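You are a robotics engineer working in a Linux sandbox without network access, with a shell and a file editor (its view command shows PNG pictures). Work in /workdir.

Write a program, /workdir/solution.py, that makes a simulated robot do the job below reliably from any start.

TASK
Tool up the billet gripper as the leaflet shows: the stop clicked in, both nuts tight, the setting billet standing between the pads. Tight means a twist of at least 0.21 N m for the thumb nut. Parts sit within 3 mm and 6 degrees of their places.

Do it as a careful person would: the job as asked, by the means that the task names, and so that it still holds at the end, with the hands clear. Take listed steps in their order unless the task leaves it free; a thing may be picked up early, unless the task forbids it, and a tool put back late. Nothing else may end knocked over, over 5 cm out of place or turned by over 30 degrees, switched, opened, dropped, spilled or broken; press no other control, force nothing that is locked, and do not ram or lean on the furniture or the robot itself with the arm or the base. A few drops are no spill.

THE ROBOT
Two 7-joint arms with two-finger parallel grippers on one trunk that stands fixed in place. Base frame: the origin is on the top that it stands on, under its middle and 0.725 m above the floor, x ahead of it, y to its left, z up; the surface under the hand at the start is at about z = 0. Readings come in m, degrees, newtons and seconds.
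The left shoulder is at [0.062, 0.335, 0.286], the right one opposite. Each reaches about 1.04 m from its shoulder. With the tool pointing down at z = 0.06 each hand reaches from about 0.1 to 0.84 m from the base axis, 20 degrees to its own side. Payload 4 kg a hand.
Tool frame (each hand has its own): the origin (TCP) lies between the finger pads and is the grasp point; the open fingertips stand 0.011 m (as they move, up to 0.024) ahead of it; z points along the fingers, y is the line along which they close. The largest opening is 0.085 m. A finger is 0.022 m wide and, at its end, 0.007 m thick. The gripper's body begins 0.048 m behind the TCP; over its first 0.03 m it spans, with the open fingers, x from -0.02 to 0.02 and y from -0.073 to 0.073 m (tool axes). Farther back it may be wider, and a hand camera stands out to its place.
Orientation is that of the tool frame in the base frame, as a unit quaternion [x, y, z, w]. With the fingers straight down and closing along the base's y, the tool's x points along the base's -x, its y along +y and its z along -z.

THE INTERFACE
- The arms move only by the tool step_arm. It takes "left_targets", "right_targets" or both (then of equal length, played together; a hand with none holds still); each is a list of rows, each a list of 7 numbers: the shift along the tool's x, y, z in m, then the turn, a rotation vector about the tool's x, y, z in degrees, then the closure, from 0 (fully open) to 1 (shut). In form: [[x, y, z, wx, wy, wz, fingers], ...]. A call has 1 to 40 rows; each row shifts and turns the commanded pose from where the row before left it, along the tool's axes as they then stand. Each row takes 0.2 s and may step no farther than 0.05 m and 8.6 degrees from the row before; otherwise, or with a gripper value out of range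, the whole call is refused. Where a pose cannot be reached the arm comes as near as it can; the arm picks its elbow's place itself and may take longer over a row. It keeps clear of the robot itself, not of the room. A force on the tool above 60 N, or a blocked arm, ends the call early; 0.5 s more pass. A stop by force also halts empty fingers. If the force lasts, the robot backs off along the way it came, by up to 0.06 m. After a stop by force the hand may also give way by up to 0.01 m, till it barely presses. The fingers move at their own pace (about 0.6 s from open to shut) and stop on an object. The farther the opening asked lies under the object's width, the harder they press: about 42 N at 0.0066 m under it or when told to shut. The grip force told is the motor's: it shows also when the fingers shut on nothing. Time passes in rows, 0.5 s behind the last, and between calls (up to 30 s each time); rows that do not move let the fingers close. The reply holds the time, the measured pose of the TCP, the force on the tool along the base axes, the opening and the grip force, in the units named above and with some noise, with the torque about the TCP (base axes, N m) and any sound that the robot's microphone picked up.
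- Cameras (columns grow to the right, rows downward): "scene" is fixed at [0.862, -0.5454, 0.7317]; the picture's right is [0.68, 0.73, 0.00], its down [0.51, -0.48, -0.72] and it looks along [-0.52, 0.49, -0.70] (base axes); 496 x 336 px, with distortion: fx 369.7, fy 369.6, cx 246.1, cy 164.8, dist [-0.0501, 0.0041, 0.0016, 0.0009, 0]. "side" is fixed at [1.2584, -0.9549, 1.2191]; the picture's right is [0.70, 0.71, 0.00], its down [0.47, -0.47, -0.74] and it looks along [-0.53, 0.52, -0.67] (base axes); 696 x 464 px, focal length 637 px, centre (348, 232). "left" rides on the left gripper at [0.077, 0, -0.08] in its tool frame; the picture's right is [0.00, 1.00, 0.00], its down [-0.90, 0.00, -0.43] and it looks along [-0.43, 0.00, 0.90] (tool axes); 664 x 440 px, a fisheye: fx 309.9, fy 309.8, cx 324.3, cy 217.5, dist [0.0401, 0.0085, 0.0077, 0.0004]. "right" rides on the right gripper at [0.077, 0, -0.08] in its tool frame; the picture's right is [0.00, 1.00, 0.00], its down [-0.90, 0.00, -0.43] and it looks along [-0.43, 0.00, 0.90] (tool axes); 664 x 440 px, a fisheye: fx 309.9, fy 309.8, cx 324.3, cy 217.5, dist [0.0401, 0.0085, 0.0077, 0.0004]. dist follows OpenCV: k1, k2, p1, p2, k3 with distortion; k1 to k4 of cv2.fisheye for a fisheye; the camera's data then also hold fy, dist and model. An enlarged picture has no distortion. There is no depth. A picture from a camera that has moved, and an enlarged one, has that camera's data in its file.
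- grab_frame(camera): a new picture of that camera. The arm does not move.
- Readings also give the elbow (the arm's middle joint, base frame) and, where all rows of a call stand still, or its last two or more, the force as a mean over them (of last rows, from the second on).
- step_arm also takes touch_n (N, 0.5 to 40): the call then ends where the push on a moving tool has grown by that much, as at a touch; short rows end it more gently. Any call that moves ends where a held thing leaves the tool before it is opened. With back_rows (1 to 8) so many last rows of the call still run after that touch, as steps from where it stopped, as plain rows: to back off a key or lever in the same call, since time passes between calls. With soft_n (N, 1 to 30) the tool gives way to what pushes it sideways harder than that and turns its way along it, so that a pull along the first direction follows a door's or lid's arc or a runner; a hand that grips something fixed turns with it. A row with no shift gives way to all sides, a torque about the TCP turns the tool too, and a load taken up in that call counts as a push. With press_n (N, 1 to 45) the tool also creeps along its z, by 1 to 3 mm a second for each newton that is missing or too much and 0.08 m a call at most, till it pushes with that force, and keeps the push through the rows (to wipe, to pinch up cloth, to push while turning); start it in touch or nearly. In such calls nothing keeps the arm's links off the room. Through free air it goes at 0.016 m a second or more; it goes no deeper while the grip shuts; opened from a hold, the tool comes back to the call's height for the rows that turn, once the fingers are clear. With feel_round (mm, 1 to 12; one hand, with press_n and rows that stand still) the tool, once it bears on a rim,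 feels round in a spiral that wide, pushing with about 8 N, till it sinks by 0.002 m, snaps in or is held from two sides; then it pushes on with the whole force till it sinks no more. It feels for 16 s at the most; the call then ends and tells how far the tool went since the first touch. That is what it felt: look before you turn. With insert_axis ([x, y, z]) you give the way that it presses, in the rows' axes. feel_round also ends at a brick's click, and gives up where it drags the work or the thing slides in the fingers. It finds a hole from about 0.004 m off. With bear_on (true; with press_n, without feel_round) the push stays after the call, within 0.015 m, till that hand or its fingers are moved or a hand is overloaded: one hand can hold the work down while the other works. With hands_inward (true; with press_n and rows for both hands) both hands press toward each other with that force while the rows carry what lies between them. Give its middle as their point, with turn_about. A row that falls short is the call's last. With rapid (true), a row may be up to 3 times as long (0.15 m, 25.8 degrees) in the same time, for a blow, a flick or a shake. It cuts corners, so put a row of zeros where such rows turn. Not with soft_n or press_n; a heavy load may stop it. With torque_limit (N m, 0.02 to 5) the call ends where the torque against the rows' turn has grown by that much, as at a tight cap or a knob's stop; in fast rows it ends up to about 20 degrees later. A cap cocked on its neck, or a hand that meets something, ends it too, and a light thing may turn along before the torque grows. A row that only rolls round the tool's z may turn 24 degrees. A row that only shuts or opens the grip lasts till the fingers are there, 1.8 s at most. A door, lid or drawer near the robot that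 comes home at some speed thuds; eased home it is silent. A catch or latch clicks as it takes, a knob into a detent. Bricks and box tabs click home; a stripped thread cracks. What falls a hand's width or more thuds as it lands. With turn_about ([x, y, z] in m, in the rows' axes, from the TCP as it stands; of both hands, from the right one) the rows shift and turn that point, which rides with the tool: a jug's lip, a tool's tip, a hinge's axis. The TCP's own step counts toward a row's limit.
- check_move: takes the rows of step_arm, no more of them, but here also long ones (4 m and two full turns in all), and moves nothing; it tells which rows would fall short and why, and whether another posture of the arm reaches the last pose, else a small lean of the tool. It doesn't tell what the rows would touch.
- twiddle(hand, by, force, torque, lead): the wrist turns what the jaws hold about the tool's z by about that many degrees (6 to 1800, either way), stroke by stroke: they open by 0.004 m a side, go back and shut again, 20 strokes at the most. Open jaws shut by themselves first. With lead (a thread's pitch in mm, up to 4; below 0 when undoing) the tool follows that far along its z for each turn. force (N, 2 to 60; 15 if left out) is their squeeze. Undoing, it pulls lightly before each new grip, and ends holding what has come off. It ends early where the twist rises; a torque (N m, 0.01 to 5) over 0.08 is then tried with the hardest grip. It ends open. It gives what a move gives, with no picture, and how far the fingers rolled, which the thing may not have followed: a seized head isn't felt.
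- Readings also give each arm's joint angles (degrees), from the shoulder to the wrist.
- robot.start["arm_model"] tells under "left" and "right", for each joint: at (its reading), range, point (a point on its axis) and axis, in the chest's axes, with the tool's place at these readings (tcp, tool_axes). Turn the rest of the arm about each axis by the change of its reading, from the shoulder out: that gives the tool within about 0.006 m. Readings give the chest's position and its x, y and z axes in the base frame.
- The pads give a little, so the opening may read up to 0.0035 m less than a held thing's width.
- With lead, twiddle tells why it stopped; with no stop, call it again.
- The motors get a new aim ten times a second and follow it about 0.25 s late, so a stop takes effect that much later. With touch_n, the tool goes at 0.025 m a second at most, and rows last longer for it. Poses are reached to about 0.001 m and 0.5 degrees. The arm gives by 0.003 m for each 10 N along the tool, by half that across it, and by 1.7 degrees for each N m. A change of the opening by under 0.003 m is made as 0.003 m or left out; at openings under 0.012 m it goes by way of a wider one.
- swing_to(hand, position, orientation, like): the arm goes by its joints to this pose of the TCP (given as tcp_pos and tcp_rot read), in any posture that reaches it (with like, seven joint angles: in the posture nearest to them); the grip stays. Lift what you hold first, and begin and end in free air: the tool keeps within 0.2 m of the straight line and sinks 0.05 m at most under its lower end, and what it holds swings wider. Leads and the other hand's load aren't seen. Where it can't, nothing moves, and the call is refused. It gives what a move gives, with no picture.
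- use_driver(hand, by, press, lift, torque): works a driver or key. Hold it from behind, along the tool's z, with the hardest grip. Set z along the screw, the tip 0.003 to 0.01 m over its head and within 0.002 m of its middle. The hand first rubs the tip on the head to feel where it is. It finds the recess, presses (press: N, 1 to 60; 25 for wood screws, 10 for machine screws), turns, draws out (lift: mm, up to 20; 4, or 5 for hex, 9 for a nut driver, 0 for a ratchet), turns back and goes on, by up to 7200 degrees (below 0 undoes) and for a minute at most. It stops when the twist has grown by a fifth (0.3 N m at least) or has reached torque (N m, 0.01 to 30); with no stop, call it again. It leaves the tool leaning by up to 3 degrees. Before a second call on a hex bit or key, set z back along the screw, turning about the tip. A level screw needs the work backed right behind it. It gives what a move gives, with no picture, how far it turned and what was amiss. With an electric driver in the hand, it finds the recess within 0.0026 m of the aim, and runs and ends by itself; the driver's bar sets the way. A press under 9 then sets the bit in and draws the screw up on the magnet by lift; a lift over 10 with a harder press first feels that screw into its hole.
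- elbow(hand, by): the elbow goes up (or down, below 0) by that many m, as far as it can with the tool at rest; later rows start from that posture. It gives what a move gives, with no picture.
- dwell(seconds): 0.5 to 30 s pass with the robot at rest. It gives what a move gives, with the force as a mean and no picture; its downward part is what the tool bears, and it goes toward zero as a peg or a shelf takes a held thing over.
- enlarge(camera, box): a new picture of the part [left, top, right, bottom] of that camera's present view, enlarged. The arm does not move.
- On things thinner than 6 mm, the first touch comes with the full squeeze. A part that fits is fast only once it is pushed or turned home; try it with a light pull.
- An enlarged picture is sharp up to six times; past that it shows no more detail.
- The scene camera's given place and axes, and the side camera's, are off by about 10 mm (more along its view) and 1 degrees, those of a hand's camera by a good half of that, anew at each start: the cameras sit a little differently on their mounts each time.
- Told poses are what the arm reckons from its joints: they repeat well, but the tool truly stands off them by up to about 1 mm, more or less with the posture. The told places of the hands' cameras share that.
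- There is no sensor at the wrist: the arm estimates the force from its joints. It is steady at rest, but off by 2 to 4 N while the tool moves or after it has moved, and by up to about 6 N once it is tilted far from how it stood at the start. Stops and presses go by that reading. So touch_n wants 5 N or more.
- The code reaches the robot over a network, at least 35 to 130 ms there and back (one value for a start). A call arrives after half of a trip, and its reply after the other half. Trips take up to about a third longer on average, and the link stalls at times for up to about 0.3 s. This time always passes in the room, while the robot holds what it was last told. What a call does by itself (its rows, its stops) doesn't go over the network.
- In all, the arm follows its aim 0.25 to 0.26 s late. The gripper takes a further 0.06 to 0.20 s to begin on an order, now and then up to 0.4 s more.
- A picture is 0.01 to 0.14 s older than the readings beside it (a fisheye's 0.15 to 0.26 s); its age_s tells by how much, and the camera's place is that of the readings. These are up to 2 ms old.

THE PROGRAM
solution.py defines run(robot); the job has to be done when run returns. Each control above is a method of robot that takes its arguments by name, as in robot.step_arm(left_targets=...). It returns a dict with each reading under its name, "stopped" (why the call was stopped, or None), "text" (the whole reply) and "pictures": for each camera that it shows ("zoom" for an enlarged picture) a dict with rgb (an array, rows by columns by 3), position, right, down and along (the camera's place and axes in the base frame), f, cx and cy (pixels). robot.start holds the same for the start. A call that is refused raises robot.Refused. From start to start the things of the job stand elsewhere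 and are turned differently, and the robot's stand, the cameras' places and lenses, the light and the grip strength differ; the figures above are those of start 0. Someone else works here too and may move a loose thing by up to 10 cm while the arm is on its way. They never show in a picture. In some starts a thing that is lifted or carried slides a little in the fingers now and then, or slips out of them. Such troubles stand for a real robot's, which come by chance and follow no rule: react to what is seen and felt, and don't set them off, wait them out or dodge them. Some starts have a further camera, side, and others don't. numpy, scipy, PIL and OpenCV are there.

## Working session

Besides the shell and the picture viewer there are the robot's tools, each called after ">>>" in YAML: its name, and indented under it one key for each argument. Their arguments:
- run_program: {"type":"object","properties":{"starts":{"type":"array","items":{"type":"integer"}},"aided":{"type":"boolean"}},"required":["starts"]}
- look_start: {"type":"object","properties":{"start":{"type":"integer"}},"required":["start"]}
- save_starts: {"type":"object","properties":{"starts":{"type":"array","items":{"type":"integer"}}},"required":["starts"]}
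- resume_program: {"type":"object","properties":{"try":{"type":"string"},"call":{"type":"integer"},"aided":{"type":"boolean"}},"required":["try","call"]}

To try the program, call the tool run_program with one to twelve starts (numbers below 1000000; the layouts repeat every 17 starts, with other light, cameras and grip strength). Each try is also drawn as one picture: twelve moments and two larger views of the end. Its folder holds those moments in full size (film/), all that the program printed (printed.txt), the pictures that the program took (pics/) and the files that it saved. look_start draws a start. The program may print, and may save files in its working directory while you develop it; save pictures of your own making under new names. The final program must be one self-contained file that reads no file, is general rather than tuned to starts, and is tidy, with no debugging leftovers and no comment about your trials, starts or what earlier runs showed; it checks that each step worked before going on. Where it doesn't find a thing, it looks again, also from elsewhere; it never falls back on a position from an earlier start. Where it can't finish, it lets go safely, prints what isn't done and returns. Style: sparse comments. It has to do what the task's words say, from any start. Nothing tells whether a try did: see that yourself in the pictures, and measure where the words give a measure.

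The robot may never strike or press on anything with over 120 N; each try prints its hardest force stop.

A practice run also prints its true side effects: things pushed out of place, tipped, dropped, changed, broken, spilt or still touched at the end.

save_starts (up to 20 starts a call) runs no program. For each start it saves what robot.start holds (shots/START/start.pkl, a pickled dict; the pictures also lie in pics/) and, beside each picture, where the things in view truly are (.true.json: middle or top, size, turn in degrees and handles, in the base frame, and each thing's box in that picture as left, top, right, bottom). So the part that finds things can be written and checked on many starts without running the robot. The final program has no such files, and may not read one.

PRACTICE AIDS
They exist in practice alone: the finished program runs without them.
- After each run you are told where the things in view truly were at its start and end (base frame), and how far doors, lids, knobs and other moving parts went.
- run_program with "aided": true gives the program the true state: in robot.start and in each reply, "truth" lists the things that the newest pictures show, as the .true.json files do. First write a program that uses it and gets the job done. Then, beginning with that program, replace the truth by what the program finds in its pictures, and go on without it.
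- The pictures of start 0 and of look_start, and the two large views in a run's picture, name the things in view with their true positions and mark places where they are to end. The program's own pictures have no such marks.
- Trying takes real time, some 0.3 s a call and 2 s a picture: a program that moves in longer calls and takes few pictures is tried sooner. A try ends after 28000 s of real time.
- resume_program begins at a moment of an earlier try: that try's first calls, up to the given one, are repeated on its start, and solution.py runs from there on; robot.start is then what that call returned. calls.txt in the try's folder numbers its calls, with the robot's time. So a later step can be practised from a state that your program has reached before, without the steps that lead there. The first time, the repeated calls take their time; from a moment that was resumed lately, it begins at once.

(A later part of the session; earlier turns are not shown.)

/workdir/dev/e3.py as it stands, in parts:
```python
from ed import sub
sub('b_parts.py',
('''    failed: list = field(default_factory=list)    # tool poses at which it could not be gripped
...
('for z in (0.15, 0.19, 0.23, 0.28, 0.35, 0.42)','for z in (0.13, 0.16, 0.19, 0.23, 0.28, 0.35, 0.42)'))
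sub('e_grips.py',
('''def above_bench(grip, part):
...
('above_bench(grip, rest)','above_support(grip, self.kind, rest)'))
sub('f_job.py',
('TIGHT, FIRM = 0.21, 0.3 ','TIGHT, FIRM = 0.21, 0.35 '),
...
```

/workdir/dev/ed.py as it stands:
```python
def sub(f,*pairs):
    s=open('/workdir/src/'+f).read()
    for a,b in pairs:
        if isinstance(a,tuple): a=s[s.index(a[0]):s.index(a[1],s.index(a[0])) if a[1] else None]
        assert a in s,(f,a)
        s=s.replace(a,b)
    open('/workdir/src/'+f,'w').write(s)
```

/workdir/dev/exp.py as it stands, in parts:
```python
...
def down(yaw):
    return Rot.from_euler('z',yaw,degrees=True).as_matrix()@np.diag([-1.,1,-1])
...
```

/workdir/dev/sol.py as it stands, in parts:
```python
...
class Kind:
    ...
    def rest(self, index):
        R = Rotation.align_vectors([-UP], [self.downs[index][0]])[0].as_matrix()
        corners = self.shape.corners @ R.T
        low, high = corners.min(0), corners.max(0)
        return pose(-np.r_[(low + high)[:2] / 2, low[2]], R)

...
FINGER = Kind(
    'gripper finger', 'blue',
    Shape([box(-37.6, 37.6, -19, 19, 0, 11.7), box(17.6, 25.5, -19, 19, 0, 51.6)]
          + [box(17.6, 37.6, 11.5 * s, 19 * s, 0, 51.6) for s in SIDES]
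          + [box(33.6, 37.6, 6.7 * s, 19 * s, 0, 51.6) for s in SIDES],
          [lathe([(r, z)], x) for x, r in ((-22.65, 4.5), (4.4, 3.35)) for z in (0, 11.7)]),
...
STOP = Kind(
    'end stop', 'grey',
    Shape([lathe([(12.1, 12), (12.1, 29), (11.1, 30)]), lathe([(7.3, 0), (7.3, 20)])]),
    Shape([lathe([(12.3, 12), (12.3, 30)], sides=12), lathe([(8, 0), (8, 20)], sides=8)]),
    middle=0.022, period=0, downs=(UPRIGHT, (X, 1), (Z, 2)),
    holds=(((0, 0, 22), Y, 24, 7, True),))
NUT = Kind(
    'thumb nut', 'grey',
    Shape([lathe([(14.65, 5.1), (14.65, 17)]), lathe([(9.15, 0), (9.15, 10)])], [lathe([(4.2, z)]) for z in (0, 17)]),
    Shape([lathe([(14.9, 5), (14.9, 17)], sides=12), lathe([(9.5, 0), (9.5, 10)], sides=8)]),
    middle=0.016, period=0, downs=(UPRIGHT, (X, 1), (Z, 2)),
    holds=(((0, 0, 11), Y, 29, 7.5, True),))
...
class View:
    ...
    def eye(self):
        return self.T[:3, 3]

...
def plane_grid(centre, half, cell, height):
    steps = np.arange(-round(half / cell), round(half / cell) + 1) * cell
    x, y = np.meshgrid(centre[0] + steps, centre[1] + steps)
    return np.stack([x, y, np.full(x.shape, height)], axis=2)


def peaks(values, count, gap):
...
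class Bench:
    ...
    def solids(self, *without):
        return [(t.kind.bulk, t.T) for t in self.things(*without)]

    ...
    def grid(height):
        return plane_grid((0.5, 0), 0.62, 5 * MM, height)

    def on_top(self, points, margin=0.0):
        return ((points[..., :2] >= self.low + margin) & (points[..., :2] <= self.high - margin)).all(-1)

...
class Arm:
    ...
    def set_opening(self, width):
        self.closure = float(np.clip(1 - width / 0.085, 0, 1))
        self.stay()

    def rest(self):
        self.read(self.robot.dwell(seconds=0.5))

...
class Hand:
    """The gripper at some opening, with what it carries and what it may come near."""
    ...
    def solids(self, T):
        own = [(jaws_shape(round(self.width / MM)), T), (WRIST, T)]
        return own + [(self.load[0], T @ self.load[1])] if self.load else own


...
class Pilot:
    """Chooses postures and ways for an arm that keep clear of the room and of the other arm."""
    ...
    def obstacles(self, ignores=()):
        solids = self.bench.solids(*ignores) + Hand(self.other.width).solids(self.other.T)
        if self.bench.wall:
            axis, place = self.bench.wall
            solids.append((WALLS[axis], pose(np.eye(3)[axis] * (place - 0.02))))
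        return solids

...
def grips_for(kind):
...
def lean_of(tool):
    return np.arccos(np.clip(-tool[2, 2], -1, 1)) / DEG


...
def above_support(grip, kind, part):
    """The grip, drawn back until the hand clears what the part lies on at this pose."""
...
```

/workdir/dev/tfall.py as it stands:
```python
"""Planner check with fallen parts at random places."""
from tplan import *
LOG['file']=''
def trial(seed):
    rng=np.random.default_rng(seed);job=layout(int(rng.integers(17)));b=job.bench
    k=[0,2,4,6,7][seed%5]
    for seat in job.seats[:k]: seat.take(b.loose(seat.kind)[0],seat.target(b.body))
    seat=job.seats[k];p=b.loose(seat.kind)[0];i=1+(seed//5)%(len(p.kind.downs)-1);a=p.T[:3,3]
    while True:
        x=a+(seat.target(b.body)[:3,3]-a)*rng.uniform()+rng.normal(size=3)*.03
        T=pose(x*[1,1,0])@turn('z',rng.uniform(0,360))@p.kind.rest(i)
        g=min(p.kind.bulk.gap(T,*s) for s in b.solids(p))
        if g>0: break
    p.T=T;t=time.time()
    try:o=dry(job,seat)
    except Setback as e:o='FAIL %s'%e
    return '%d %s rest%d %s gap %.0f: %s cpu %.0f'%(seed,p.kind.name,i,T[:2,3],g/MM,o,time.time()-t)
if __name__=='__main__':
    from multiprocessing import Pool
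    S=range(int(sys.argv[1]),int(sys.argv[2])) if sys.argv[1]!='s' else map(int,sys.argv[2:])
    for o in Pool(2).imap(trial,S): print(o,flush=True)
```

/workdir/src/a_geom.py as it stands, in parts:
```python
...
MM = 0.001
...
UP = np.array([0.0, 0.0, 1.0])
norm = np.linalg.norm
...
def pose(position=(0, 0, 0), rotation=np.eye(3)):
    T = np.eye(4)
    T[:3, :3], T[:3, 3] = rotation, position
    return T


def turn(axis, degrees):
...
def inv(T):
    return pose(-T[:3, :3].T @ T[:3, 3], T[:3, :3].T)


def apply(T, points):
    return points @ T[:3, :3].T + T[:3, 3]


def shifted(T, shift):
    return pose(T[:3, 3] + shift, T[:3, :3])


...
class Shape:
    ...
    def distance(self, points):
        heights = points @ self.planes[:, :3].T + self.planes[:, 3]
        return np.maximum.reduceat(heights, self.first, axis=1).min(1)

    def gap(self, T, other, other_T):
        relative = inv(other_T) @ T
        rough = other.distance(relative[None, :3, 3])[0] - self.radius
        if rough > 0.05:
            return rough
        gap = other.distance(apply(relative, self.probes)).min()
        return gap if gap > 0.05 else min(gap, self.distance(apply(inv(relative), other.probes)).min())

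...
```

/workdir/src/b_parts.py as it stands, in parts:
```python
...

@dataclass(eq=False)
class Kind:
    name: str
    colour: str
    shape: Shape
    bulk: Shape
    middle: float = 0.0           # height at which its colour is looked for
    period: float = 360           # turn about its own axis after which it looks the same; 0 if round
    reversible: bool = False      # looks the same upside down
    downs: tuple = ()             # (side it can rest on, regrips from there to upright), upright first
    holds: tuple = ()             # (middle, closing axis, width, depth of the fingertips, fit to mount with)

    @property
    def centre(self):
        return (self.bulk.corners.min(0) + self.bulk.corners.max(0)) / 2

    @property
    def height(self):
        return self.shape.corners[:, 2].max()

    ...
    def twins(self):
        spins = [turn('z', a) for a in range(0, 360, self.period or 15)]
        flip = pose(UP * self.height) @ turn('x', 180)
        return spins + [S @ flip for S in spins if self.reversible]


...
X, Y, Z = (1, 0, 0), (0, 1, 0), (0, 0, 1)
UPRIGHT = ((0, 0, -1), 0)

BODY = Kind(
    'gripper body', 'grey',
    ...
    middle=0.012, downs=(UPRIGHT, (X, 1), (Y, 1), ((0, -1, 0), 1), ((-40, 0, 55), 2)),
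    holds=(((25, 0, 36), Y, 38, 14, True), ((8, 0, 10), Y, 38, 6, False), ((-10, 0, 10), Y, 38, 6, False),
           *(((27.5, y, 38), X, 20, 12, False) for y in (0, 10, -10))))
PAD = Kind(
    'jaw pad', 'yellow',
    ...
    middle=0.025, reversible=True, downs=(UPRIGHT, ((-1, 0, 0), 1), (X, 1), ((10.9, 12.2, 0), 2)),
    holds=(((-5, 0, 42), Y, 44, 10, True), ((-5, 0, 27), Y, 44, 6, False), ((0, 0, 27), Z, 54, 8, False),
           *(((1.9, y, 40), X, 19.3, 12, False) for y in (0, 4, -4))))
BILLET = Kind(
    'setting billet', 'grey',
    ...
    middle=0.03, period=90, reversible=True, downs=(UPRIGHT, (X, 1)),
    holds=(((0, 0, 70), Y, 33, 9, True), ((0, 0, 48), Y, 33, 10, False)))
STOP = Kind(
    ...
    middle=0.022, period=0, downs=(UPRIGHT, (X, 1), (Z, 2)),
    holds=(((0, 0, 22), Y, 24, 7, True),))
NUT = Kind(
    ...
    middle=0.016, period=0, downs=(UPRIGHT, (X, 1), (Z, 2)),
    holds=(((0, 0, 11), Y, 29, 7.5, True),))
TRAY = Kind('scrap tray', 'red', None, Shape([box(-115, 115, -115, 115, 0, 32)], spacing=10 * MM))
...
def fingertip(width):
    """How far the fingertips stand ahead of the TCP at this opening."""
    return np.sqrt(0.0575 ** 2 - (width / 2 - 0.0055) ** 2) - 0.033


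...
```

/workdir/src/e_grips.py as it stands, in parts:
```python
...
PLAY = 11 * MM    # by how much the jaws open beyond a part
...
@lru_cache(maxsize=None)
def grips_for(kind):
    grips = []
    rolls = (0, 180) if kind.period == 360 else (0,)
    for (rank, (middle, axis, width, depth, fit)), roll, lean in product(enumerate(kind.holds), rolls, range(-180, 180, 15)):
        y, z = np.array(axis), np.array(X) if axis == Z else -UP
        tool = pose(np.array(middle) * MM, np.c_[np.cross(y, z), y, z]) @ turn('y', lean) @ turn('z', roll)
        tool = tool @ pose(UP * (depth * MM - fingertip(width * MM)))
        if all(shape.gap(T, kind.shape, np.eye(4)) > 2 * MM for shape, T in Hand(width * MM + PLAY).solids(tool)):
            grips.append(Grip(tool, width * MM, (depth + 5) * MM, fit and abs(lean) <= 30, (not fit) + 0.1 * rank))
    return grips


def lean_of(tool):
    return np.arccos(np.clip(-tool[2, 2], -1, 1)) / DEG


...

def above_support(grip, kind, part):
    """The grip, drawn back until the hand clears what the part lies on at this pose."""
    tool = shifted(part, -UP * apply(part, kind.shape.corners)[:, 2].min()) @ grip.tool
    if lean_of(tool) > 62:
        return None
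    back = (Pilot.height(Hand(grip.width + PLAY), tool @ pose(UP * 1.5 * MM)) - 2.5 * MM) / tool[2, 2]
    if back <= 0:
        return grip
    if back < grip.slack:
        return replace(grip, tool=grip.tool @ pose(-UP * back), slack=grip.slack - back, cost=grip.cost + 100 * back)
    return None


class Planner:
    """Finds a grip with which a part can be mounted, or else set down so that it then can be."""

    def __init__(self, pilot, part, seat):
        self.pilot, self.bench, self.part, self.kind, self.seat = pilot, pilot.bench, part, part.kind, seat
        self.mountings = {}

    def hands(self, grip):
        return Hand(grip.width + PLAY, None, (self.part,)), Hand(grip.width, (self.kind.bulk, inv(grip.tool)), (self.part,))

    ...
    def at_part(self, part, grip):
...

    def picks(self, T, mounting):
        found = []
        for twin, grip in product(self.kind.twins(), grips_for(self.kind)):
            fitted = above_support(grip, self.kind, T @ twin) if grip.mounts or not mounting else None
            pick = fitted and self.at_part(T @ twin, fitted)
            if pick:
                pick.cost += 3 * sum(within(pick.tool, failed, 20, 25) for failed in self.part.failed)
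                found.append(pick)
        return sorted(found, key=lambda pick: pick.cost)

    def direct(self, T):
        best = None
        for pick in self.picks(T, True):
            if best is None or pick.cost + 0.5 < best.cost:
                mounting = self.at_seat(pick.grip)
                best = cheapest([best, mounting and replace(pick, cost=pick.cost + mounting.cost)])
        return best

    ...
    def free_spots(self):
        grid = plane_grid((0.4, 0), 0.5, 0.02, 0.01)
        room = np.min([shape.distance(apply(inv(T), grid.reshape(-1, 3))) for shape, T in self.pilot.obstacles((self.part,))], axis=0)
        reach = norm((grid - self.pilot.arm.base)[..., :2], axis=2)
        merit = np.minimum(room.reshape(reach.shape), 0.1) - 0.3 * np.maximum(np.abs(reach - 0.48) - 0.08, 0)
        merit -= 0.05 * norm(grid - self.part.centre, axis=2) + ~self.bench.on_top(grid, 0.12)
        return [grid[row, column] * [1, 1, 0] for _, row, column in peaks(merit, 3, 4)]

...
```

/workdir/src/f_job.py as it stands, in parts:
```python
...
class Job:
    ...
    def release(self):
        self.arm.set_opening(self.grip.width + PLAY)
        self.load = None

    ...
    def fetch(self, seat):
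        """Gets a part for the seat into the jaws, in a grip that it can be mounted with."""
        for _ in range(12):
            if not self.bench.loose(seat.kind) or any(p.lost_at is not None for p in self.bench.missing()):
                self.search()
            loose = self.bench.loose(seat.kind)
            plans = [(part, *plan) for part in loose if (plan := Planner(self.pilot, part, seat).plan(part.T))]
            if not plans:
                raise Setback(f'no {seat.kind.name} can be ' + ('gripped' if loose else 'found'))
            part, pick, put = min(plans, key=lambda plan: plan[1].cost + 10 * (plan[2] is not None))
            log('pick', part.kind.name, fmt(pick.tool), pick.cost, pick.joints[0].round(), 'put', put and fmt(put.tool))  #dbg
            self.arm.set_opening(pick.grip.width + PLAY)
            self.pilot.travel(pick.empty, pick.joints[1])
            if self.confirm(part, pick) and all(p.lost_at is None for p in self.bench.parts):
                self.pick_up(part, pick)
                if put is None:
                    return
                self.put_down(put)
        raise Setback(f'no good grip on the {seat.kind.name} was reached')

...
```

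```bash
cd /workdir/dev && cat > t4.py <<'E'
from tfall import *
for kind in (NUT,STOP,FINGER):
  print(kind.name)
  for g in grips_for(kind):
    o=[]
    for i in range(len(kind.downs)):
        f=above_support(g,kind,kind.rest(i));o.append('%3.0f %s'%(lean_of(kind.rest(i)@g.tool),'  -' if f is None else '%3.0f'%((g.slack-f.slack)/MM)))
    if kind is not FINGER or o[-1][-1]!='-': print(g.width,g.tool[:3,3]/MM,g.tool[:3,2].round(2),o)
E
python3 t4.py
```

```text
thumb nut
0.029 [-0.    0.   -5.29] [0. 0. 1.] ['180   -', ' 90   -', '  0   4']
0.029 [-4.22  0.   -4.74] [0.26 0.   0.97] ['165   -', ' 75   -', ' 15   7']
0.029 [-8.15  0.   -3.11] [0.5  0.   0.87] ['150   -', ' 60   -', ' 30  10']
0.029 [-11.52   0.    -0.52] [0.71 0.   0.71] ['135   -', ' 45   4', ' 45   -']
0.029 [-14.11   0.     2.85] [0.87 0.   0.5 ] ['120   -', ' 30   0', ' 60   -']
0.029 [-15.74   0.     6.78] [0.97 0.   0.26] ['105   -', ' 15   0', ' 75   -']
0.029 [-16.29   0.    11.  ] [ 1.  0. -0.] [' 90   -', '  0   0', ' 90   -']
0.029 [-15.74   0.    15.22] [ 0.97  0.   -0.26] [' 75   -', ' 15   0', '105   -']
0.029 [-14.11   0.    19.15] [ 0.87  0.   -0.5 ] [' 60   -', ' 30   0', '120   -']
0.029 [-11.52   0.    22.52] [ 0.71  0.   -0.71] [' 45   9', ' 45   2', '135   -']
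0.029 [-8.15  0.   25.11] [ 0.5   0.   -0.87] [' 30   4', ' 60   3', '150   -']
0.029 [-4.22  0.   26.74] [ 0.26  0.   -0.97] [' 15   2', ' 75   -', '165   -']
0.029 [ 0.    0.   27.29] [ 0.  0. -1.] ['  0   0', ' 90   -', '180   -']
0.029 [ 4.22  0.   26.74] [-0.26  0.   -0.97] [' 15   2', '105   -', '165   -']
0.029 [ 8.15  0.   25.11] [-0.5   0.   -0.87] [' 30   4', '120   -', '150   -']
0.029 [11.52  0.   22.52] [-0.71  0.   -0.71] [' 45   7', '135   -', '135   -']
0.029 [14.11  0.   19.15] [-0.87  0.   -0.5 ] [' 60  10', '150   -', '120   -']
0.029 [15.74  0.   15.22] [-0.97  0.   -0.26] [' 75   -', '165   -', '105   -']
0.029 [16.29  0.   11.  ] [-1.  0. -0.] [' 90   -', '180   -', ' 90   -']
0.029 [15.74  0.    6.78] [-0.97  0.    0.26] ['105   -', '165   -', ' 75   -']
0.029 [14.11  0.    2.85] [-0.87  0.    0.5 ] ['120   -', '150   -', ' 60   -']
0.029 [11.52  0.   -0.52] [-0.71  0.    0.71] ['135   -', '135   -', ' 45   -']
0.029 [ 8.15  0.   -3.11] [-0.5   0.    0.87] ['150   -', '120   -', ' 30  10']
0.029 [ 4.22  0.   -4.74] [-0.26  0.    0.97] ['165   -', '105   -', ' 15   7']
end stop
0.024 [-0.    0.    4.87] [0. 0. 1.] ['180   -', ' 90   -', '  0   2']
0.024 [-4.43  0.    5.45] [0.26 0.   0.97] ['165   -', ' 75   -', ' 15   5']
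0.024 [-8.57  0.    7.16] [0.5  0.   0.87] ['150   -', ' 60   -', ' 30   8']
0.024 [-12.11   0.     9.89] [0.71 0.   0.71] ['135   -', ' 45   7', ' 45  11']
0.024 [-14.84   0.    13.43] [0.87 0.   0.5 ] ['120   -', ' 30   3', ' 60   -']
0.024 [-16.55   0.    17.57] [0.97 0.   0.26] ['105   -', ' 15   1', ' 75   -']
0.024 [-17.13   0.    22.  ] [ 1.  0. -0.] [' 90   -', '  0   0', ' 90   -']
0.024 [-16.55   0.    26.43] [ 0.97  0.   -0.26] [' 75   -', ' 15   1', '105   -']
0.024 [-14.84   0.    30.57] [ 0.87  0.   -0.5 ] [' 60   -', ' 30   3', '120   -']
0.024 [-12.11   0.    34.11] [ 0.71  0.   -0.71] [' 45   0', ' 45   5', '135   -']
0.024 [-8.57  0.   36.84] [ 0.5   0.   -0.87] [' 30   0', ' 60   7', '150   -']
0.024 [-4.43  0.   38.55] [ 0.26  0.   -0.97] [' 15   0', ' 75   -', '165   -']
0.024 [ 0.    0.   39.13] [ 0.  0. -1.] ['  0   0', ' 90   -', '180   -']
0.024 [ 4.43  0.   38.55] [-0.26  0.   -0.97] [' 15   0', '105   -', '165   -']
0.024 [ 8.57  0.   36.84] [-0.5   0.   -0.87] [' 30   0', '120   -', '150   -']
0.024 [12.11  0.   34.11] [-0.71  0.   -0.71] [' 45   0', '135   -', '135   -']
0.024 [14.84  0.   30.57] [-0.87  0.   -0.5 ] [' 60   0', '150   -', '120   -']
0.024 [16.55  0.   26.43] [-0.97  0.   -0.26] [' 75   -', '165   -', '105   -']
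0.024 [17.13  0.   22.  ] [-1.  0. -0.] [' 90   -', '180   -', ' 90   -']
0.024 [16.55  0.   17.57] [-0.97  0.    0.26] ['105   -', '165   -', ' 75   -']
0.024 [14.84  0.   13.43] [-0.87  0.    0.5 ] ['120   -', '150   -', ' 60   -']
0.024 [12.11  0.    9.89] [-0.71  0.    0.71] ['135   -', '135   -', ' 45   -']
0.024 [8.57 0.   7.16] [-0.5   0.    0.87] ['150   -', '120   -', ' 30   8']
0.024 [4.43 0.   5.45] [-0.26  0.    0.97] ['165   -', '105   -', ' 15   5']
gripper finger
0.038 [25.    0.   27.11] [0. 0. 1.] ['180   -', ' 90   -', ' 90   -', ' 90   -', ' 36   4']
0.038 [33.59  0.   33.7 ] [-0.97  0.    0.26] ['105   -', '165   -', ' 90   -', ' 90   -', ' 39   4']
0.038 [32.7   0.   31.55] [-0.87  0.    0.5 ] ['120   -', '150   -', ' 90   -', ' 90   -', ' 24   3']
0.038 [31.29  0.   29.71] [-0.71  0.    0.71] ['135   -', '135   -', ' 90   -', ' 90   -', '  9   1']
0.038 [29.45  0.   28.3 ] [-0.5   0.    0.87] ['150   -', '120   -', ' 90   -', ' 90   -', '  6   0']
0.038 [27.3   0.   27.41] [-0.26  0.    0.97] ['165   -', '105   -', ' 90   -', ' 90   -', ' 21   2']
0.038 [25.    0.   27.11] [0. 0. 1.] ['180   -', ' 90   -', ' 90   -', ' 90   -', ' 36   4']
0.038 [33.89  0.   36.  ] [-1.  0. -0.] [' 90   -', '180   -', ' 90   -', ' 90   -', ' 54   4']
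0.038 [33.59  0.   33.7 ] [-0.97  0.    0.26] ['105   -', '165   -', ' 90   -', ' 90   -', ' 39   4']
0.038 [32.7   0.   31.55] [-0.87  0.    0.5 ] ['120   -', '150   -', ' 90   -', ' 90   -', ' 24   3']
0.038 [31.29  0.   29.71] [-0.71  0.    0.71] ['135   -', '135   -', ' 90   -', ' 90   -', '  9   1']
0.038 [29.45  0.   28.3 ] [-0.5   0.    0.87] ['150   -', '120   -', ' 90   -', ' 90   -', '  6   0']
0.038 [27.3   0.   27.41] [-0.26  0.    0.97] ['165   -', '105   -', ' 90   -', ' 90   -', ' 21   2']
0.038 [ 8.    0.   -6.89] [0. 0. 1.] ['180   -', ' 90   -', ' 90   -', ' 90   -', ' 36   0']
0.038 [ 3.63  0.   -6.32] [0.26 0.   0.97] ['165   -', ' 75   -', ' 90   -', ' 90   -', ' 51   0']
0.038 [24.32  0.    5.63] [-0.97  0.    0.26] ['105   -', '165   -', ' 90   -', ' 90   -', ' 39   0']
0.038 [22.63  0.    1.55] [-0.87  0.    0.5 ] ['120   -', '150   -', ' 90   -', ' 90   -', ' 24   0']
0.038 [19.94  0.   -1.94] [-0.71  0.    0.71] ['135   -', '135   -', ' 90   -', ' 90   -', '  9   0']
0.038 [16.45  0.   -4.63] [-0.5   0.    0.87] ['150   -', '120   -', ' 90   -', ' 90   -', '  6   0']
0.038 [12.37  0.   -6.32] [-0.26  0.    0.97] ['165   -', '105   -', ' 90   -', ' 90   -', ' 21   0']
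0.038 [ 8.    0.   -6.89] [0. 0. 1.] ['180   -', ' 90   -', ' 90   -', ' 90   -', ' 36   0']
0.038 [ 3.63  0.   -6.32] [0.26 0.   0.97] ['165   -', ' 75   -', ' 90   -', ' 90   -', ' 51   4']
0.038 [24.89  0.   10.  ] [-1.  0. -0.] [' 90   -', '180   -', ' 90   -', ' 90   -', ' 54   0']
0.038 [24.32  0.    5.63] [-0.97  0.    0.26] ['105   -', '165   -', ' 90   -', ' 90   -', ' 39   0']
0.038 [22.63  0.    1.55] [-0.87  0.    0.5 ] ['120   -', '150   -', ' 90   -', ' 90   -', ' 24   0']
0.038 [19.94  0.   -1.94] [-0.71  0.    0.71] ['135   -', '135   -', ' 90   -', ' 90   -', '  9   0']
0.038 [16.45  0.   -4.63] [-0.5   0.    0.87] ['150   -', '120   -', ' 90   -', ' 90   -', '  6   0']
0.038 [12.37  0.   -6.32] [-0.26  0.    0.97] ['165   -', '105   -', ' 90   -', ' 90   -', ' 21   0']
0.038 [-10.     0.    -6.89] [0. 0. 1.] ['180   -', ' 90   -', ' 90   -', ' 90   -', ' 36   0']
0.038 [-14.37   0.    -6.32] [0.26 0.   0.97] ['165   -', ' 75   -', ' 90   -', ' 90   -', ' 51   0']
0.038 [4.63 0.   1.55] [-0.87  0.    0.5 ] ['120   -', '150   -', ' 90   -', ' 90   -', ' 24   0']
0.038 [ 1.94  0.   -1.94] [-0.71  0.    0.71] ['135   -', '135   -', ' 90   -', ' 90   -', '  9   0']
0.038 [-1.55  0.   -4.63] [-0.5   0.    0.87] ['150   -', '120   -', ' 90   -', ' 90   -', '  6   0']
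0.038 [-5.63  0.   -6.32] [-0.26  0.    0.97] ['165   -', '105   -', ' 90   -', ' 90   -', ' 21   0']
0.038 [-10.     0.    -6.89] [0. 0. 1.] ['180   -', ' 90   -', ' 90   -', ' 90   -', ' 36   0']
0.038 [4.63 0.   1.55] [-0.87  0.    0.5 ] ['120   -', '150   -', ' 90   -', ' 90   -', ' 24   0']
0.038 [ 1.94  0.   -1.94] [-0.71  0.    0.71] ['135   -', '135   -', ' 90   -', ' 90   -', '  9   0']
0.038 [-1.55  0.   -4.63] [-0.5   0.    0.87] ['150   -', '120   -', ' 90   -', ' 90   -', '  6   0']
0.038 [-5.63  0.   -6.32] [-0.26  0.    0.97] ['165   -', '105   -', ' 90   -', ' 90   -', ' 21   0']
```

```bash
cd /workdir/dev && cat > e5.py <<'E'
from ed import sub
sub('b_parts.py',
('depth of the fingertips, fit to mount with)','depth of the fingertips, use)'),
('UPRIGHT = ((0, 0, -1), 0)\n','UPRIGHT = ((0, 0, -1), 0)\nMOUNTING, MOVING, MAKESHIFT = range(3)\n'),
(('''    holds=(((25, 0, 36), Y''','''PAD = Kind('''),'''    holds=(((25, 0, 36), Y, 38, 14, MOUNTING), ((8, 0, 10), Y, 38, 6, MOVING), ((-10, 0, 10), Y, 38, 6, MOVING),
           *(((27.5, y, 38), X, 20, 12, MOVING) for y in (0, 10, -10)),
           ((26, 0, 25.8), Z, 51.6, 6, MAKESHIFT), ((-8, 0, 5.85), Z, 11.7, 6, MAKESHIFT)))
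'''),
(('''    holds=(((-5, 0, 42), Y''','''BILLET = Kind('''),'''    holds=(((-5, 0, 42), Y, 44, 10, MOUNTING), ((-5, 0, 27), Y, 44, 6, MOVING), ((0, 0, 27), Z, 54, 8, MOVING),
           *(((1.9, y, 40), X, 19.3, 12, MOVING) for y in (0, 4, -4))))
'''),
('''((0, 0, 70), Y, 33, 9, True), ((0, 0, 48), Y, 33, 10, False)))''','''((0, 0, 70), Y, 33, 9, MOUNTING), ((0, 0, 44), Y, 33, 10, MOVING), ((0, 0, 40), Z, 80, 6, MAKESHIFT)))'''),
('''((0, 0, 22), Y, 24, 7, True),))''','''((0, 0, 22), Y, 24, 7, MOUNTING), ((0, 0, 15), Z, 30, 6, MAKESHIFT)))'''),
('''((0, 0, 11), Y, 29, 7.5, True),))''','''((0, 0, 11), Y, 29, 7.5, MOUNTING), ((0, 0, 8.5), Z, 17, 7, MAKESHIFT)))'''))
sub('e_grips.py',
(('''@dataclass(eq=False)
class Grip''','''@dataclass(eq=False)
class Approach'''),'''@dataclass(eq=False)
class Grip:
    tool: np.ndarray      # in the part's frame
    middle: np.ndarray
    width: float
    cost: float

    @property
    def opening(self):
        return min(self.width + PLAY, 0.085)


'''),
(('''def grips_for(kind)''','''def lean_of'''),'''def grips_for(kind, purpose):
    grips = []
    rolls, shifts = (0, 180) if kind.period == 360 else (0,), (0, 6, -6) if purpose == MAKESHIFT else (0,)
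    for (rank, (middle, axis, width, depth, use)), roll, shift in product(enumerate(kind.holds), rolls, shifts):
        middle, y, z = np.array(middle) * MM, np.array(axis), np.array(X) if axis == Z else -UP
        for lean in range(-180, 180, 15) if kind.period or axis != Z else (0,):
            tool = pose(middle, np.c_[np.cross(y, z), y, z]) @ turn('y', lean) @ turn('z', roll)
            tool = tool @ pose((shift * MM, 0, depth * MM - fingertip(width * MM)))
            grip = Grip(tool, middle, width * MM, use + 0.1 * rank + 0.3 * abs(shift))
            if max(use, MOVING * (abs(lean) > 30)) <= purpose and all(
                    shape.gap(T, kind.shape, np.eye(4)) > 2 * MM for shape, T in Hand(grip.opening).solids(tool)):
                grips.append(grip)
    return grips


'''),
(('''def above_support(''','''class Planner'''),'''def above_support(grip, kind, part, clearance):
    """The grip, raised until the hand clears what the part lies on at this pose. None if it then misses the part."""
    tool = part @ grip.tool
    if lean_of(tool) > 62:
        return None
    support = apply(part, kind.shape.corners)[:, 2].min()
    lift = max(0, support + clearance - min(Pilot.height(Hand(width), tool) for width in (grip.width, grip.opening)))
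    tool = shifted(tool, UP * lift)
    x, _, z = apply(inv(tool), apply(part, grip.middle) + UP * min(lift, 3 * MM))
    if abs(x) < 11 * MM and z < fingertip(grip.width):
        return replace(grip, tool=inv(part) @ tool, cost=grip.cost + 100 * lift)
    return None


'''),
('Hand(grip.width + PLAY, None, (self.part,))','Hand(grip.opening, None, (self.part,))'),
(('''    def picks(self''','''            pick = fitted and'''),'''    def picks(self, T, purpose):
        found = []
        for twin, grip in product(self.kind.twins(), grips_for(self.kind, purpose)):
            fitted = above_support(grip, self.kind, T @ twin, 2.5 * MM)
'''),
('self.picks(T, True)','self.picks(T, MOUNTING)'),
(('''        grid = plane_grid((0.4, 0), 0.5, 0.02, 0.01)''',None),'''        grid = plane_grid((0.55, 0), 0.36, 0.02, 0)
        low, high = (np.min([shape.distance(apply(inv(T), grid.reshape(-1, 3) + UP * z))
                             for shape, T in self.pilot.obstacles((self.part,))], axis=0).reshape(grid.shape[:2]) for z in (0.01, 0.25))
        reach = norm((grid - self.pilot.arm.base)[..., :2], axis=2)
        merit = np.minimum(low, 0.1) + np.minimum(high, 0.15) - 0.3 * np.maximum(np.abs(reach - 0.48) - 0.08, 0)
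        merit -= 0.05 * norm(grid - self.part.centre, axis=2) + ~self.bench.on_top(grid, 0.12)
        return [grid[row, column] for _, row, column in peaks(merit, 3, 4)]

    def put_downs(self, grip, regrips):
        rests = [self.kind.rest(i) for i, down in enumerate(self.kind.downs) if down[1] == regrips]
        for spot, rest in product(self.free_spots, rests):
            fitted = above_support(grip, self.kind, rest, 0.5 * MM)
            puts = [self.at_part(pose(spot) @ turn('z', yaw) @ rest, fitted) for yaw in range(0, 360, 30) if fitted]
            yield from sorted(filter(None, puts), key=lambda put: put.cost)

    def plan(self, T, detour=True):
        """The pick, and the put-down that has to follow it or None. None if there is no way."""
        regrips = self.kind.regrips(T)
        direct = self.direct(T)
        if direct and (regrips == 0 or direct.cost < 8):
            return direct, None
        for purpose, goals in [(MOVING, regrips + detour)] + [(MAKESHIFT, 3)] * (detour and not direct):
            picks = self.picks(T, purpose) if goals else []
            for goal in range(goals):
                options = ((self.at_part(pick.part, put.grip), put) for pick in picks for put in islice(self.put_downs(pick.grip, goal), 6))
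                options = sorted(islice(filter(all, options), 40), key=lambda option: option[0].cost + option[1].cost)
                for pick, put in options[:12]:
                    if goal >= regrips > 0 or self.plan(put.part, False):
                        return pick, put
        return direct and (direct, None)
'''))
sub('f_job.py',('self.arm.set_opening(self.grip.width + PLAY)','self.arm.set_opening(self.grip.opening)'),
('self.arm.set_opening(pick.grip.width + PLAY)','self.arm.set_opening(pick.grip.opening)'))
E
python3 e5.py && python3 build.py lib && timeout 575 python3 tfall.py 0 60
```

```text
0 end stop rest1 [ 0.14 -0.05] gap 27: 16mm/0>0^ 41mm/0>0 41mm/0>0 41mm/0>0 41mm/0>0  cpu 18
1 gripper finger rest1 [0.52 0.04] gap 0: 31mm/0>0^ 38mm/0>0+ 38mm/0>0 38mm/0>0 38mm/0>0  cpu 15
2 thumb nut rest1 [ 0.55 -0.14] gap 4: 3mm/0>0^ 70mm/45>45+ 26mm+^^  cpu 12
3 jaw pad rest1 [ 0.43 -0.16] gap 23: 21mm/45>45++ 61mm++^  cpu 5
4 setting billet rest1 [ 0.19 -0.  ] gap 2: 4mm/0>0+^^ 45mm/30>60+^ 55mm+  cpu 3
5 end stop rest2 [ 0.32 -0.11] gap 25: 17mm/45>45+^ 24mm/45>45+^ 54mm/15+  cpu 41
6 gripper finger rest2 [ 0.4  -0.14] gap 10: 5mm/0>0+ 46mm/0>0 46mm/0>0 46mm/0>0 46mm/0>0  cpu 14
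7 thumb nut rest2 [ 0.67 -0.21] gap 80: 76mm/45>45+ 6mm/45>45+^ 52mm/15^^  cpu 22
8 jaw pad rest2 [ 0.13 -0.03] gap 20: 4mm/15>15+^ 10mm/30>60^ 54mm+  cpu 6
9 setting billet rest1 [ 0.63 -0.11] gap 16: 20mm/15>15 46mm/45>45+^ 66mm/15++  cpu 8
10 end stop rest1 [0.17 0.01] gap 37: 10mm/30>60+^ 55mm/15+^  cpu 11
11 gripper finger rest3 [ 0.35 -0.1 ] gap 47: 47mm/0>0 53mm/0>0 53mm/0>0 53mm/0>0 53mm/0>0  cpu 12
12 thumb nut rest1 [ 0.46 -0.13] gap 8: 6mm/45>45^ 52mm++^^  cpu 17
13 jaw pad rest3 [0.51 0.02] gap 0: 12mm/55>30^ 39mm/30>60 59mm+^  cpu 9
14 setting billet rest1 [ 0.21 -0.2 ] gap 63: 59mm/30>60^^ 68mm+  cpu 4
15 end stop rest2 [ 0.26 -0.03] gap 22: 13mm/45>45+^^^ 30mm/45>45+^ 43mm/15+^  cpu 24
16 gripper finger rest4 [0.58 0.01] gap 3: FAIL  noplan cpu 1
17 thumb nut rest2 [ 0.19 -0.18] gap 85: 53mm/45>45+^ 50mm/45>45++^ 44mm+  cpu 18
18 jaw pad rest1 [ 0.56 -0.08] gap 27: 10mm/15>15 54mm/45>45+^ 53mm/30^  cpu 9
19 setting billet rest1 [ 0.74 -0.  ] gap 49: 2mm/30>60^^ 64mm/15+  cpu 3
20 end stop rest1 [ 0.12 -0.06] gap 51: 7mm/21>15^ 21mm/33>60^ 43mm/15+^  cpu 16
21 gripper finger rest1 [0.51 0.01] gap 6: 3mm/15>15^^ 30mm/30>60+^ 31mm+^  cpu 7
22 thumb nut rest1 [ 0.46 -0.01] gap 4: 7mm/15>0+^^ 64mm/45>45 59mm/15^^  cpu 15
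23 jaw pad rest2 [ 0.53 -0.09] gap 21: 27mm/15>15+ 38mm/45>45++^^ 51mm^  cpu 10
24 setting billet rest1 [ 0.74 -0.01] gap 50: 3mm/30>60^ 64mm/15+  cpu 3
25 end stop rest2 [ 0.29 -0.21] gap 69: 28mm/45>45++^ 27mm/33>60++^ 51mm+  cpu 32
26 gripper finger rest2 [0.34 0.07] gap 27: 18mm/0>0^ 45mm/0>0 45mm/0>0 45mm/0>0 45mm/0>0  cpu 16
27 thumb nut rest2 [ 0.47 -0.15] gap 24: 14mm/45>45+ 20mm/45>45+^ 37mm/15^  cpu 22
28 jaw pad rest3 [0.59 0.07] gap 19: 10mm/18>30+^^ 25mm/45>45++ 79mm/15+^  cpu 16
29 setting billet rest1 [ 0.52 -0.08] gap 9: 25mm/15>15+^ 59mm/45>45+^ 56mm/15+^^  cpu 8
30 end stop rest1 [ 0.26 -0.13] gap 19: 9mm/45>45+^ 39mm^  cpu 16
31 gripper finger rest3 [0.61 0.  ] gap 6: 2mm/15>15^ 23mm/45>45+^ 51mm+  cpu 5
32 thumb nut rest1 [ 0.34 -0.14] gap 8: 4mm/33>30+ 40mm/0>0 43mm/0>0 43mm/0>0 43mm/0>0  cpu 17
33 jaw pad rest1 [ 0.54 -0.22] gap 25: 16mm/45>45 31mm+^  cpu 5
34 setting billet rest1 [0.61 0.05] gap 3: 9mm/45>45 56mm/15+^^  cpu 5
35 end stop rest2 [ 0.3  -0.11] gap 3: FAIL  noplan cpu 2
36 gripper finger rest4 [ 0.5  -0.14] gap 1: 4mm/6>6+ 46mm/6>6 46mm/6>6 46mm/6>6 46mm/6>6  cpu 13
37 thumb nut rest2 [ 0.17 -0.05] gap 16: 6mm/0>0+^^ 36mm/45>45+^ 51mm/45>45++^ 42mm+  cpu 22
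38 jaw pad rest2 [ 0.14 -0.14] gap 16: 8mm/30>30+^ 41mm/30>60^^ 60mm/15+^  cpu 7
39 setting billet rest1 [0.74 0.04] gap 54: 69mm/45>45 66mm/15++  cpu 4
40 end stop rest1 [ 0.39 -0.  ] gap 7: FAIL  noplan cpu 1
41 gripper finger rest1 [0.41 0.03] gap 2: 18mm/0>0^ 18mm/30>60^ 51mm++^  cpu 6
42 thumb nut rest1 [ 0.51 -0.15] gap 22: 10mm/30>30+ 10mm/45>45+^ 52mm/15^  cpu 12
43 jaw pad rest3 [ 0.56 -0.27] gap 93: 59mm/62>45^ 51mm/15+  cpu 3
44 setting billet rest1 [0.73 0.02] gap 50: 65mm/15>15+ 26mm/30>60^ 64mm/15+  cpu 9
45 end stop rest2 [ 0.26 -0.03] gap 18: 15mm/45>45+^^^ 30mm/45>45+^ 43mm/15+^  cpu 23
46 gripper finger rest2 [0.54 0.04] gap 28: 29mm/0>0^ 52mm/0>0 52mm/0>0 52mm/0>0 52mm/0>0  cpu 12
47 thumb nut rest2 [ 0.32 -0.14] gap 15: 7mm/45>45+^ 16mm/45>45+^ 60mm/15^^  cpu 17
48 jaw pad rest1 [ 0.08 -0.01] gap 14: 11mm/0>0+^ 54mm/0>0 54mm/0>0 54mm/0>0 54mm/0>0  cpu 12
49 setting billet rest1 [ 0.5  -0.15] gap 25: 22mm/30>60+ 72mm+  cpu 2
50 end stop rest1 [0.18 0.03] gap 33: 3mm/33>60^ 55mm/15+^  cpu 8
51 gripper finger rest3 [ 0.56 -0.17] gap 10: 11mm/0>0 61mm/30>60^ 11mm/30+^^^  cpu 5
52 thumb nut rest1 [ 0.54 -0.18] gap 56: 32mm/45>45 56mm+^  cpu 10
53 jaw pad rest2 [0.13 0.03] gap 11: 2mm/0>0+^^ 51mm/0>0 51mm/0>0 51mm/0>0 51mm/0>0  cpu 13
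54 setting billet rest1 [ 0.69 -0.07] gap 6: 11mm/0>0+^ 46mm/45>45+^ 66mm/15++  cpu 6
55 end stop rest2 [ 0.41 -0.14] gap 16: 8mm/45>45++^ 26mm/30>60+^^ 47mm++  cpu 25
56 gripper finger rest4 [ 0.63 -0.14] gap 0: 19mm/6>6+^ 44mm/6>6 44mm/6>6 44mm/6>6 44mm/6>6  cpu 11
57 thumb nut rest2 [ 0.54 -0.1 ] gap 24: 12mm/45>45 13mm/30>60+^ 51mm/15+^  cpu 13
58 jaw pad rest3 [ 0.55 -0.17] gap 26: 50mm/62>45 72mm+  cpu 3
59 setting billet rest1 [0.63 0.01] gap 61: 31mm/45>45+^ 56mm/15+^^  cpu 4
```

```bash
cd /workdir/dev && cat > e6.py <<'E'
from ed import sub
sub('e_grips.py',
(('''                options = ((self.at_part''','''        return direct and (direct, None)'''),'''                for pick, put in self.transfers(picks, goal):
                    if self.plan(put.part, False):
                        return pick, put
'''),
('''    def plan(self''','''    def transfers(self, picks, regrips):
        """The cheapest pick and put-down for each of some resting poses, cheapest first."""
        options = ((self.at_part(pick.part, put.grip), put) for pick in picks for put in islice(self.put_downs(pick.grip, regrips), 12))
        best = {}
        for pick, put in sorted(islice(filter(all, options), 60), key=lambda option: option[0].cost + option[1].cost):
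            best.setdefault(put.part.tobytes(), (pick, put))
        return best.values()

    def plan(self'''))
E
python3 e6.py && python3 build.py lib && timeout 575 python3 tfall.py s 0 1 6 11 26 32 36 46 48 53 56 && (python3 tplan.py 0 1 2 3 8 9 10 11 12 & python3 tplan.py 4 5 6 7 13 14 15 16; wait)
```

```text
0 end stop rest1 [ 0.14 -0.05] gap 27: 16mm/0>0^ 16mm/30>60^ 24mm/15+^^  cpu 24
1 gripper finger rest1 [0.52 0.04] gap 0: 31mm/0>0^ 61mm/30>60+^^ 15mm^  cpu 6
6 gripper finger rest2 [ 0.4  -0.14] gap 10: 5mm/0>0+ 58mm/30>60^ 30mm/15+^^  cpu 9
11 gripper finger rest3 [ 0.35 -0.1 ] gap 47: 47mm/0>0 15mm/45>45+^ 41mm  cpu 8
26 gripper finger rest2 [0.34 0.07] gap 27: 18mm/0>0^ 11mm/30>60+^ 18mm+^  cpu 11
32 thumb nut rest1 [ 0.34 -0.14] gap 8: 4mm/33>30+^^^ 12mm/30>60++^ 26mm+^^  cpu 15
36 gripper finger rest4 [ 0.5  -0.14] gap 1: FAIL  noplan cpu 9
46 gripper finger rest2 [0.54 0.04] gap 28: 29mm/0>0^ 17mm/30>60^^ 51mm+^  cpu 10
48 jaw pad rest1 [ 0.08 -0.01] gap 14: 11mm/0>0+^ 54mm/30>60^ 28mm+  cpu 7
53 jaw pad rest2 [0.13 0.03] gap 11: 2mm/0>0+^^ 10mm/30>60^ 54mm+  cpu 8
56 gripper finger rest4 [ 0.63 -0.14] gap 0: FAIL  noplan cpu 20
4 [0.18 0.  ] 4 sto 47mm+ | fin 30mm | fin 14mm^^ | nut 17mm+^ | nut 16mm/15+^ | pad 11mm/15+^^ | pad 2mm/15+^^ | bil 63mm/15^  swing 145s cpu 12s
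0 [ 0.4  -0.07] 4 sto 44mm/15^ | fin 15mm++^ | fin 7mm/15>15+ 65mm^ | nut 19mm/15+^^^ | nut 13mm++^^ | pad 11mm^ | pad 13mm^^ | bil 99mm+  swing 164s cpu 21s
5 [ 0.5  -0.07] 4 sto 39mm^ | fin 52mm/15^ | fin 55mm/30>30^^ 25mm^^ | nut 21mm/15+^ | nut 4mm/15++ | pad 29mm/15^ | pad 8mm^ | bil 73mm+^  swing 159s cpu 17s
6 [ 0.5  -0.07] 4 sto 15mm/15^ | fin 15mm++^ | fin 11mm^ | nut 11mm/15+^ | nut 37mm/15+^ | pad 49mm/15+^ | pad 15mm+^ | bil 53mm/30^^  swing 139s cpu 13s
1 [ 0.4  -0.07] 4 sto 22mm/15+^^ | fin 78mm | fin 55mm/15+^ | nut 23mm/15+^ | nut 16mm/15+ | pad 33mm^ | pad 11mm/0>0+^ 43mm^ | bil 28mm/15^^  swing 150s cpu 24s
7 [ 0.5  -0.07] 4 sto 47mm/15^ | fin 16mm/15++^^ | fin 22mm+^ | nut 13mm+ | nut 16mm+^ | pad 29mm^ | pad 5mm+^ | bil 64mm/15+^  swing 144s cpu 16s
2 [0.23 0.05] 4 sto 12mm | fin 49mm | fin 3mm/15+^ | nut 27mm/15+^ | nut 15mm/15+ | pad 11mm+^ | pad 8mm+^ | bil 55mm/15^  swing 138s cpu 15s
13 [ 0.4  -0.07] 4 sto 14mm^ | fin 8mm+^ | fin 25mm+^ | nut 20mm/15^^ | nut 11mm/15+ | pad 26mm+^ | pad 8mm^ | bil 74mm++^^  swing 122s cpu 19s
3 [ 0.5  -0.07] 4 sto 50mm/15^ | fin 14mm++ | fin 70mm/15>15++^ 52mm | nut 8mm/15+^ | nut 3mm/15++^ | pad 12mm/15^ | pad 15mm+^ | bil 51mm+^  swing 127s cpu 18s
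14 [ 0.4  -0.07] 4 sto 23mm^ | fin 39mm/15++^ | fin 5mm^ | nut 26mm+^ | nut 29mm+ | pad 14mm/15^ | pad 7mm/15^^ | bil 61mm/15+^^  swing 125s cpu 17s
8 [ 0.5  -0.07] 4 sto 20mm^ | fin 51mm/15+^^ | fin 18mm+^ | nut 50mm/15+ | nut 9mm+^ | pad 46mm/15+ | pad 7mm+ | bil 64mm/15++^  swing 129s cpu 19s
15 [ 0.4  -0.07] 4 sto 15mm^ | fin 8mm+^ | fin 17mm/0>0+^^ 49mm | nut 13mm+^^ | nut 61mm/15^ | pad 38mm+ | pad 13mm/30+^ | bil 60mm/15+  swing 132s cpu 24s
9 [ 0.5  -0.07] 4 sto 34mm^ | fin 47mm/15^^ | fin 7mm+ | nut 27mm/15 | nut 24mm/15++^ | pad 37mm^ | pad 7mm/15+^^ | bil 66mm/15+  swing 147s cpu 23s
16 [ 0.5  -0.07] 4 sto 44mm/15^ | fin 12mm/15++ | fin 30mm+^ | nut 33mm/15+ | nut 7mm/15+^ | pad 6mm/15^ | pad 29mm/0>0 68mm/15^ | bil 62mm/15  swing 137s cpu 23s
10 [ 0.5  -0.07] 4 sto 41mm^^ | fin 40mm/15+^ | fin 32mm+ | nut 15mm/15+^ | nut 33mm++ | pad 10mm++^ | pad 5mm/15+^ | bil 51mm/15  swing 104s cpu 22s
11 [ 0.5  -0.07] 4 sto 44mm/15^ | fin 52mm/15++^ | fin 16mm+^ | nut 15mm/15+ | nut 14mm+^ | pad 23mm^ | pad 35mm/15^ | bil 68mm/30++^  swing 132s cpu 19s
12 [0.23 0.1 ] 4 sto 13mm+^ | fin 10mm+^ | fin 20mm | nut 44mm/15+^ | nut 14mm/15 | pad 18mm^ | pad 11mm/0>0+ 62mm | bil 10mm/15  swing 137s cpu 21s
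```

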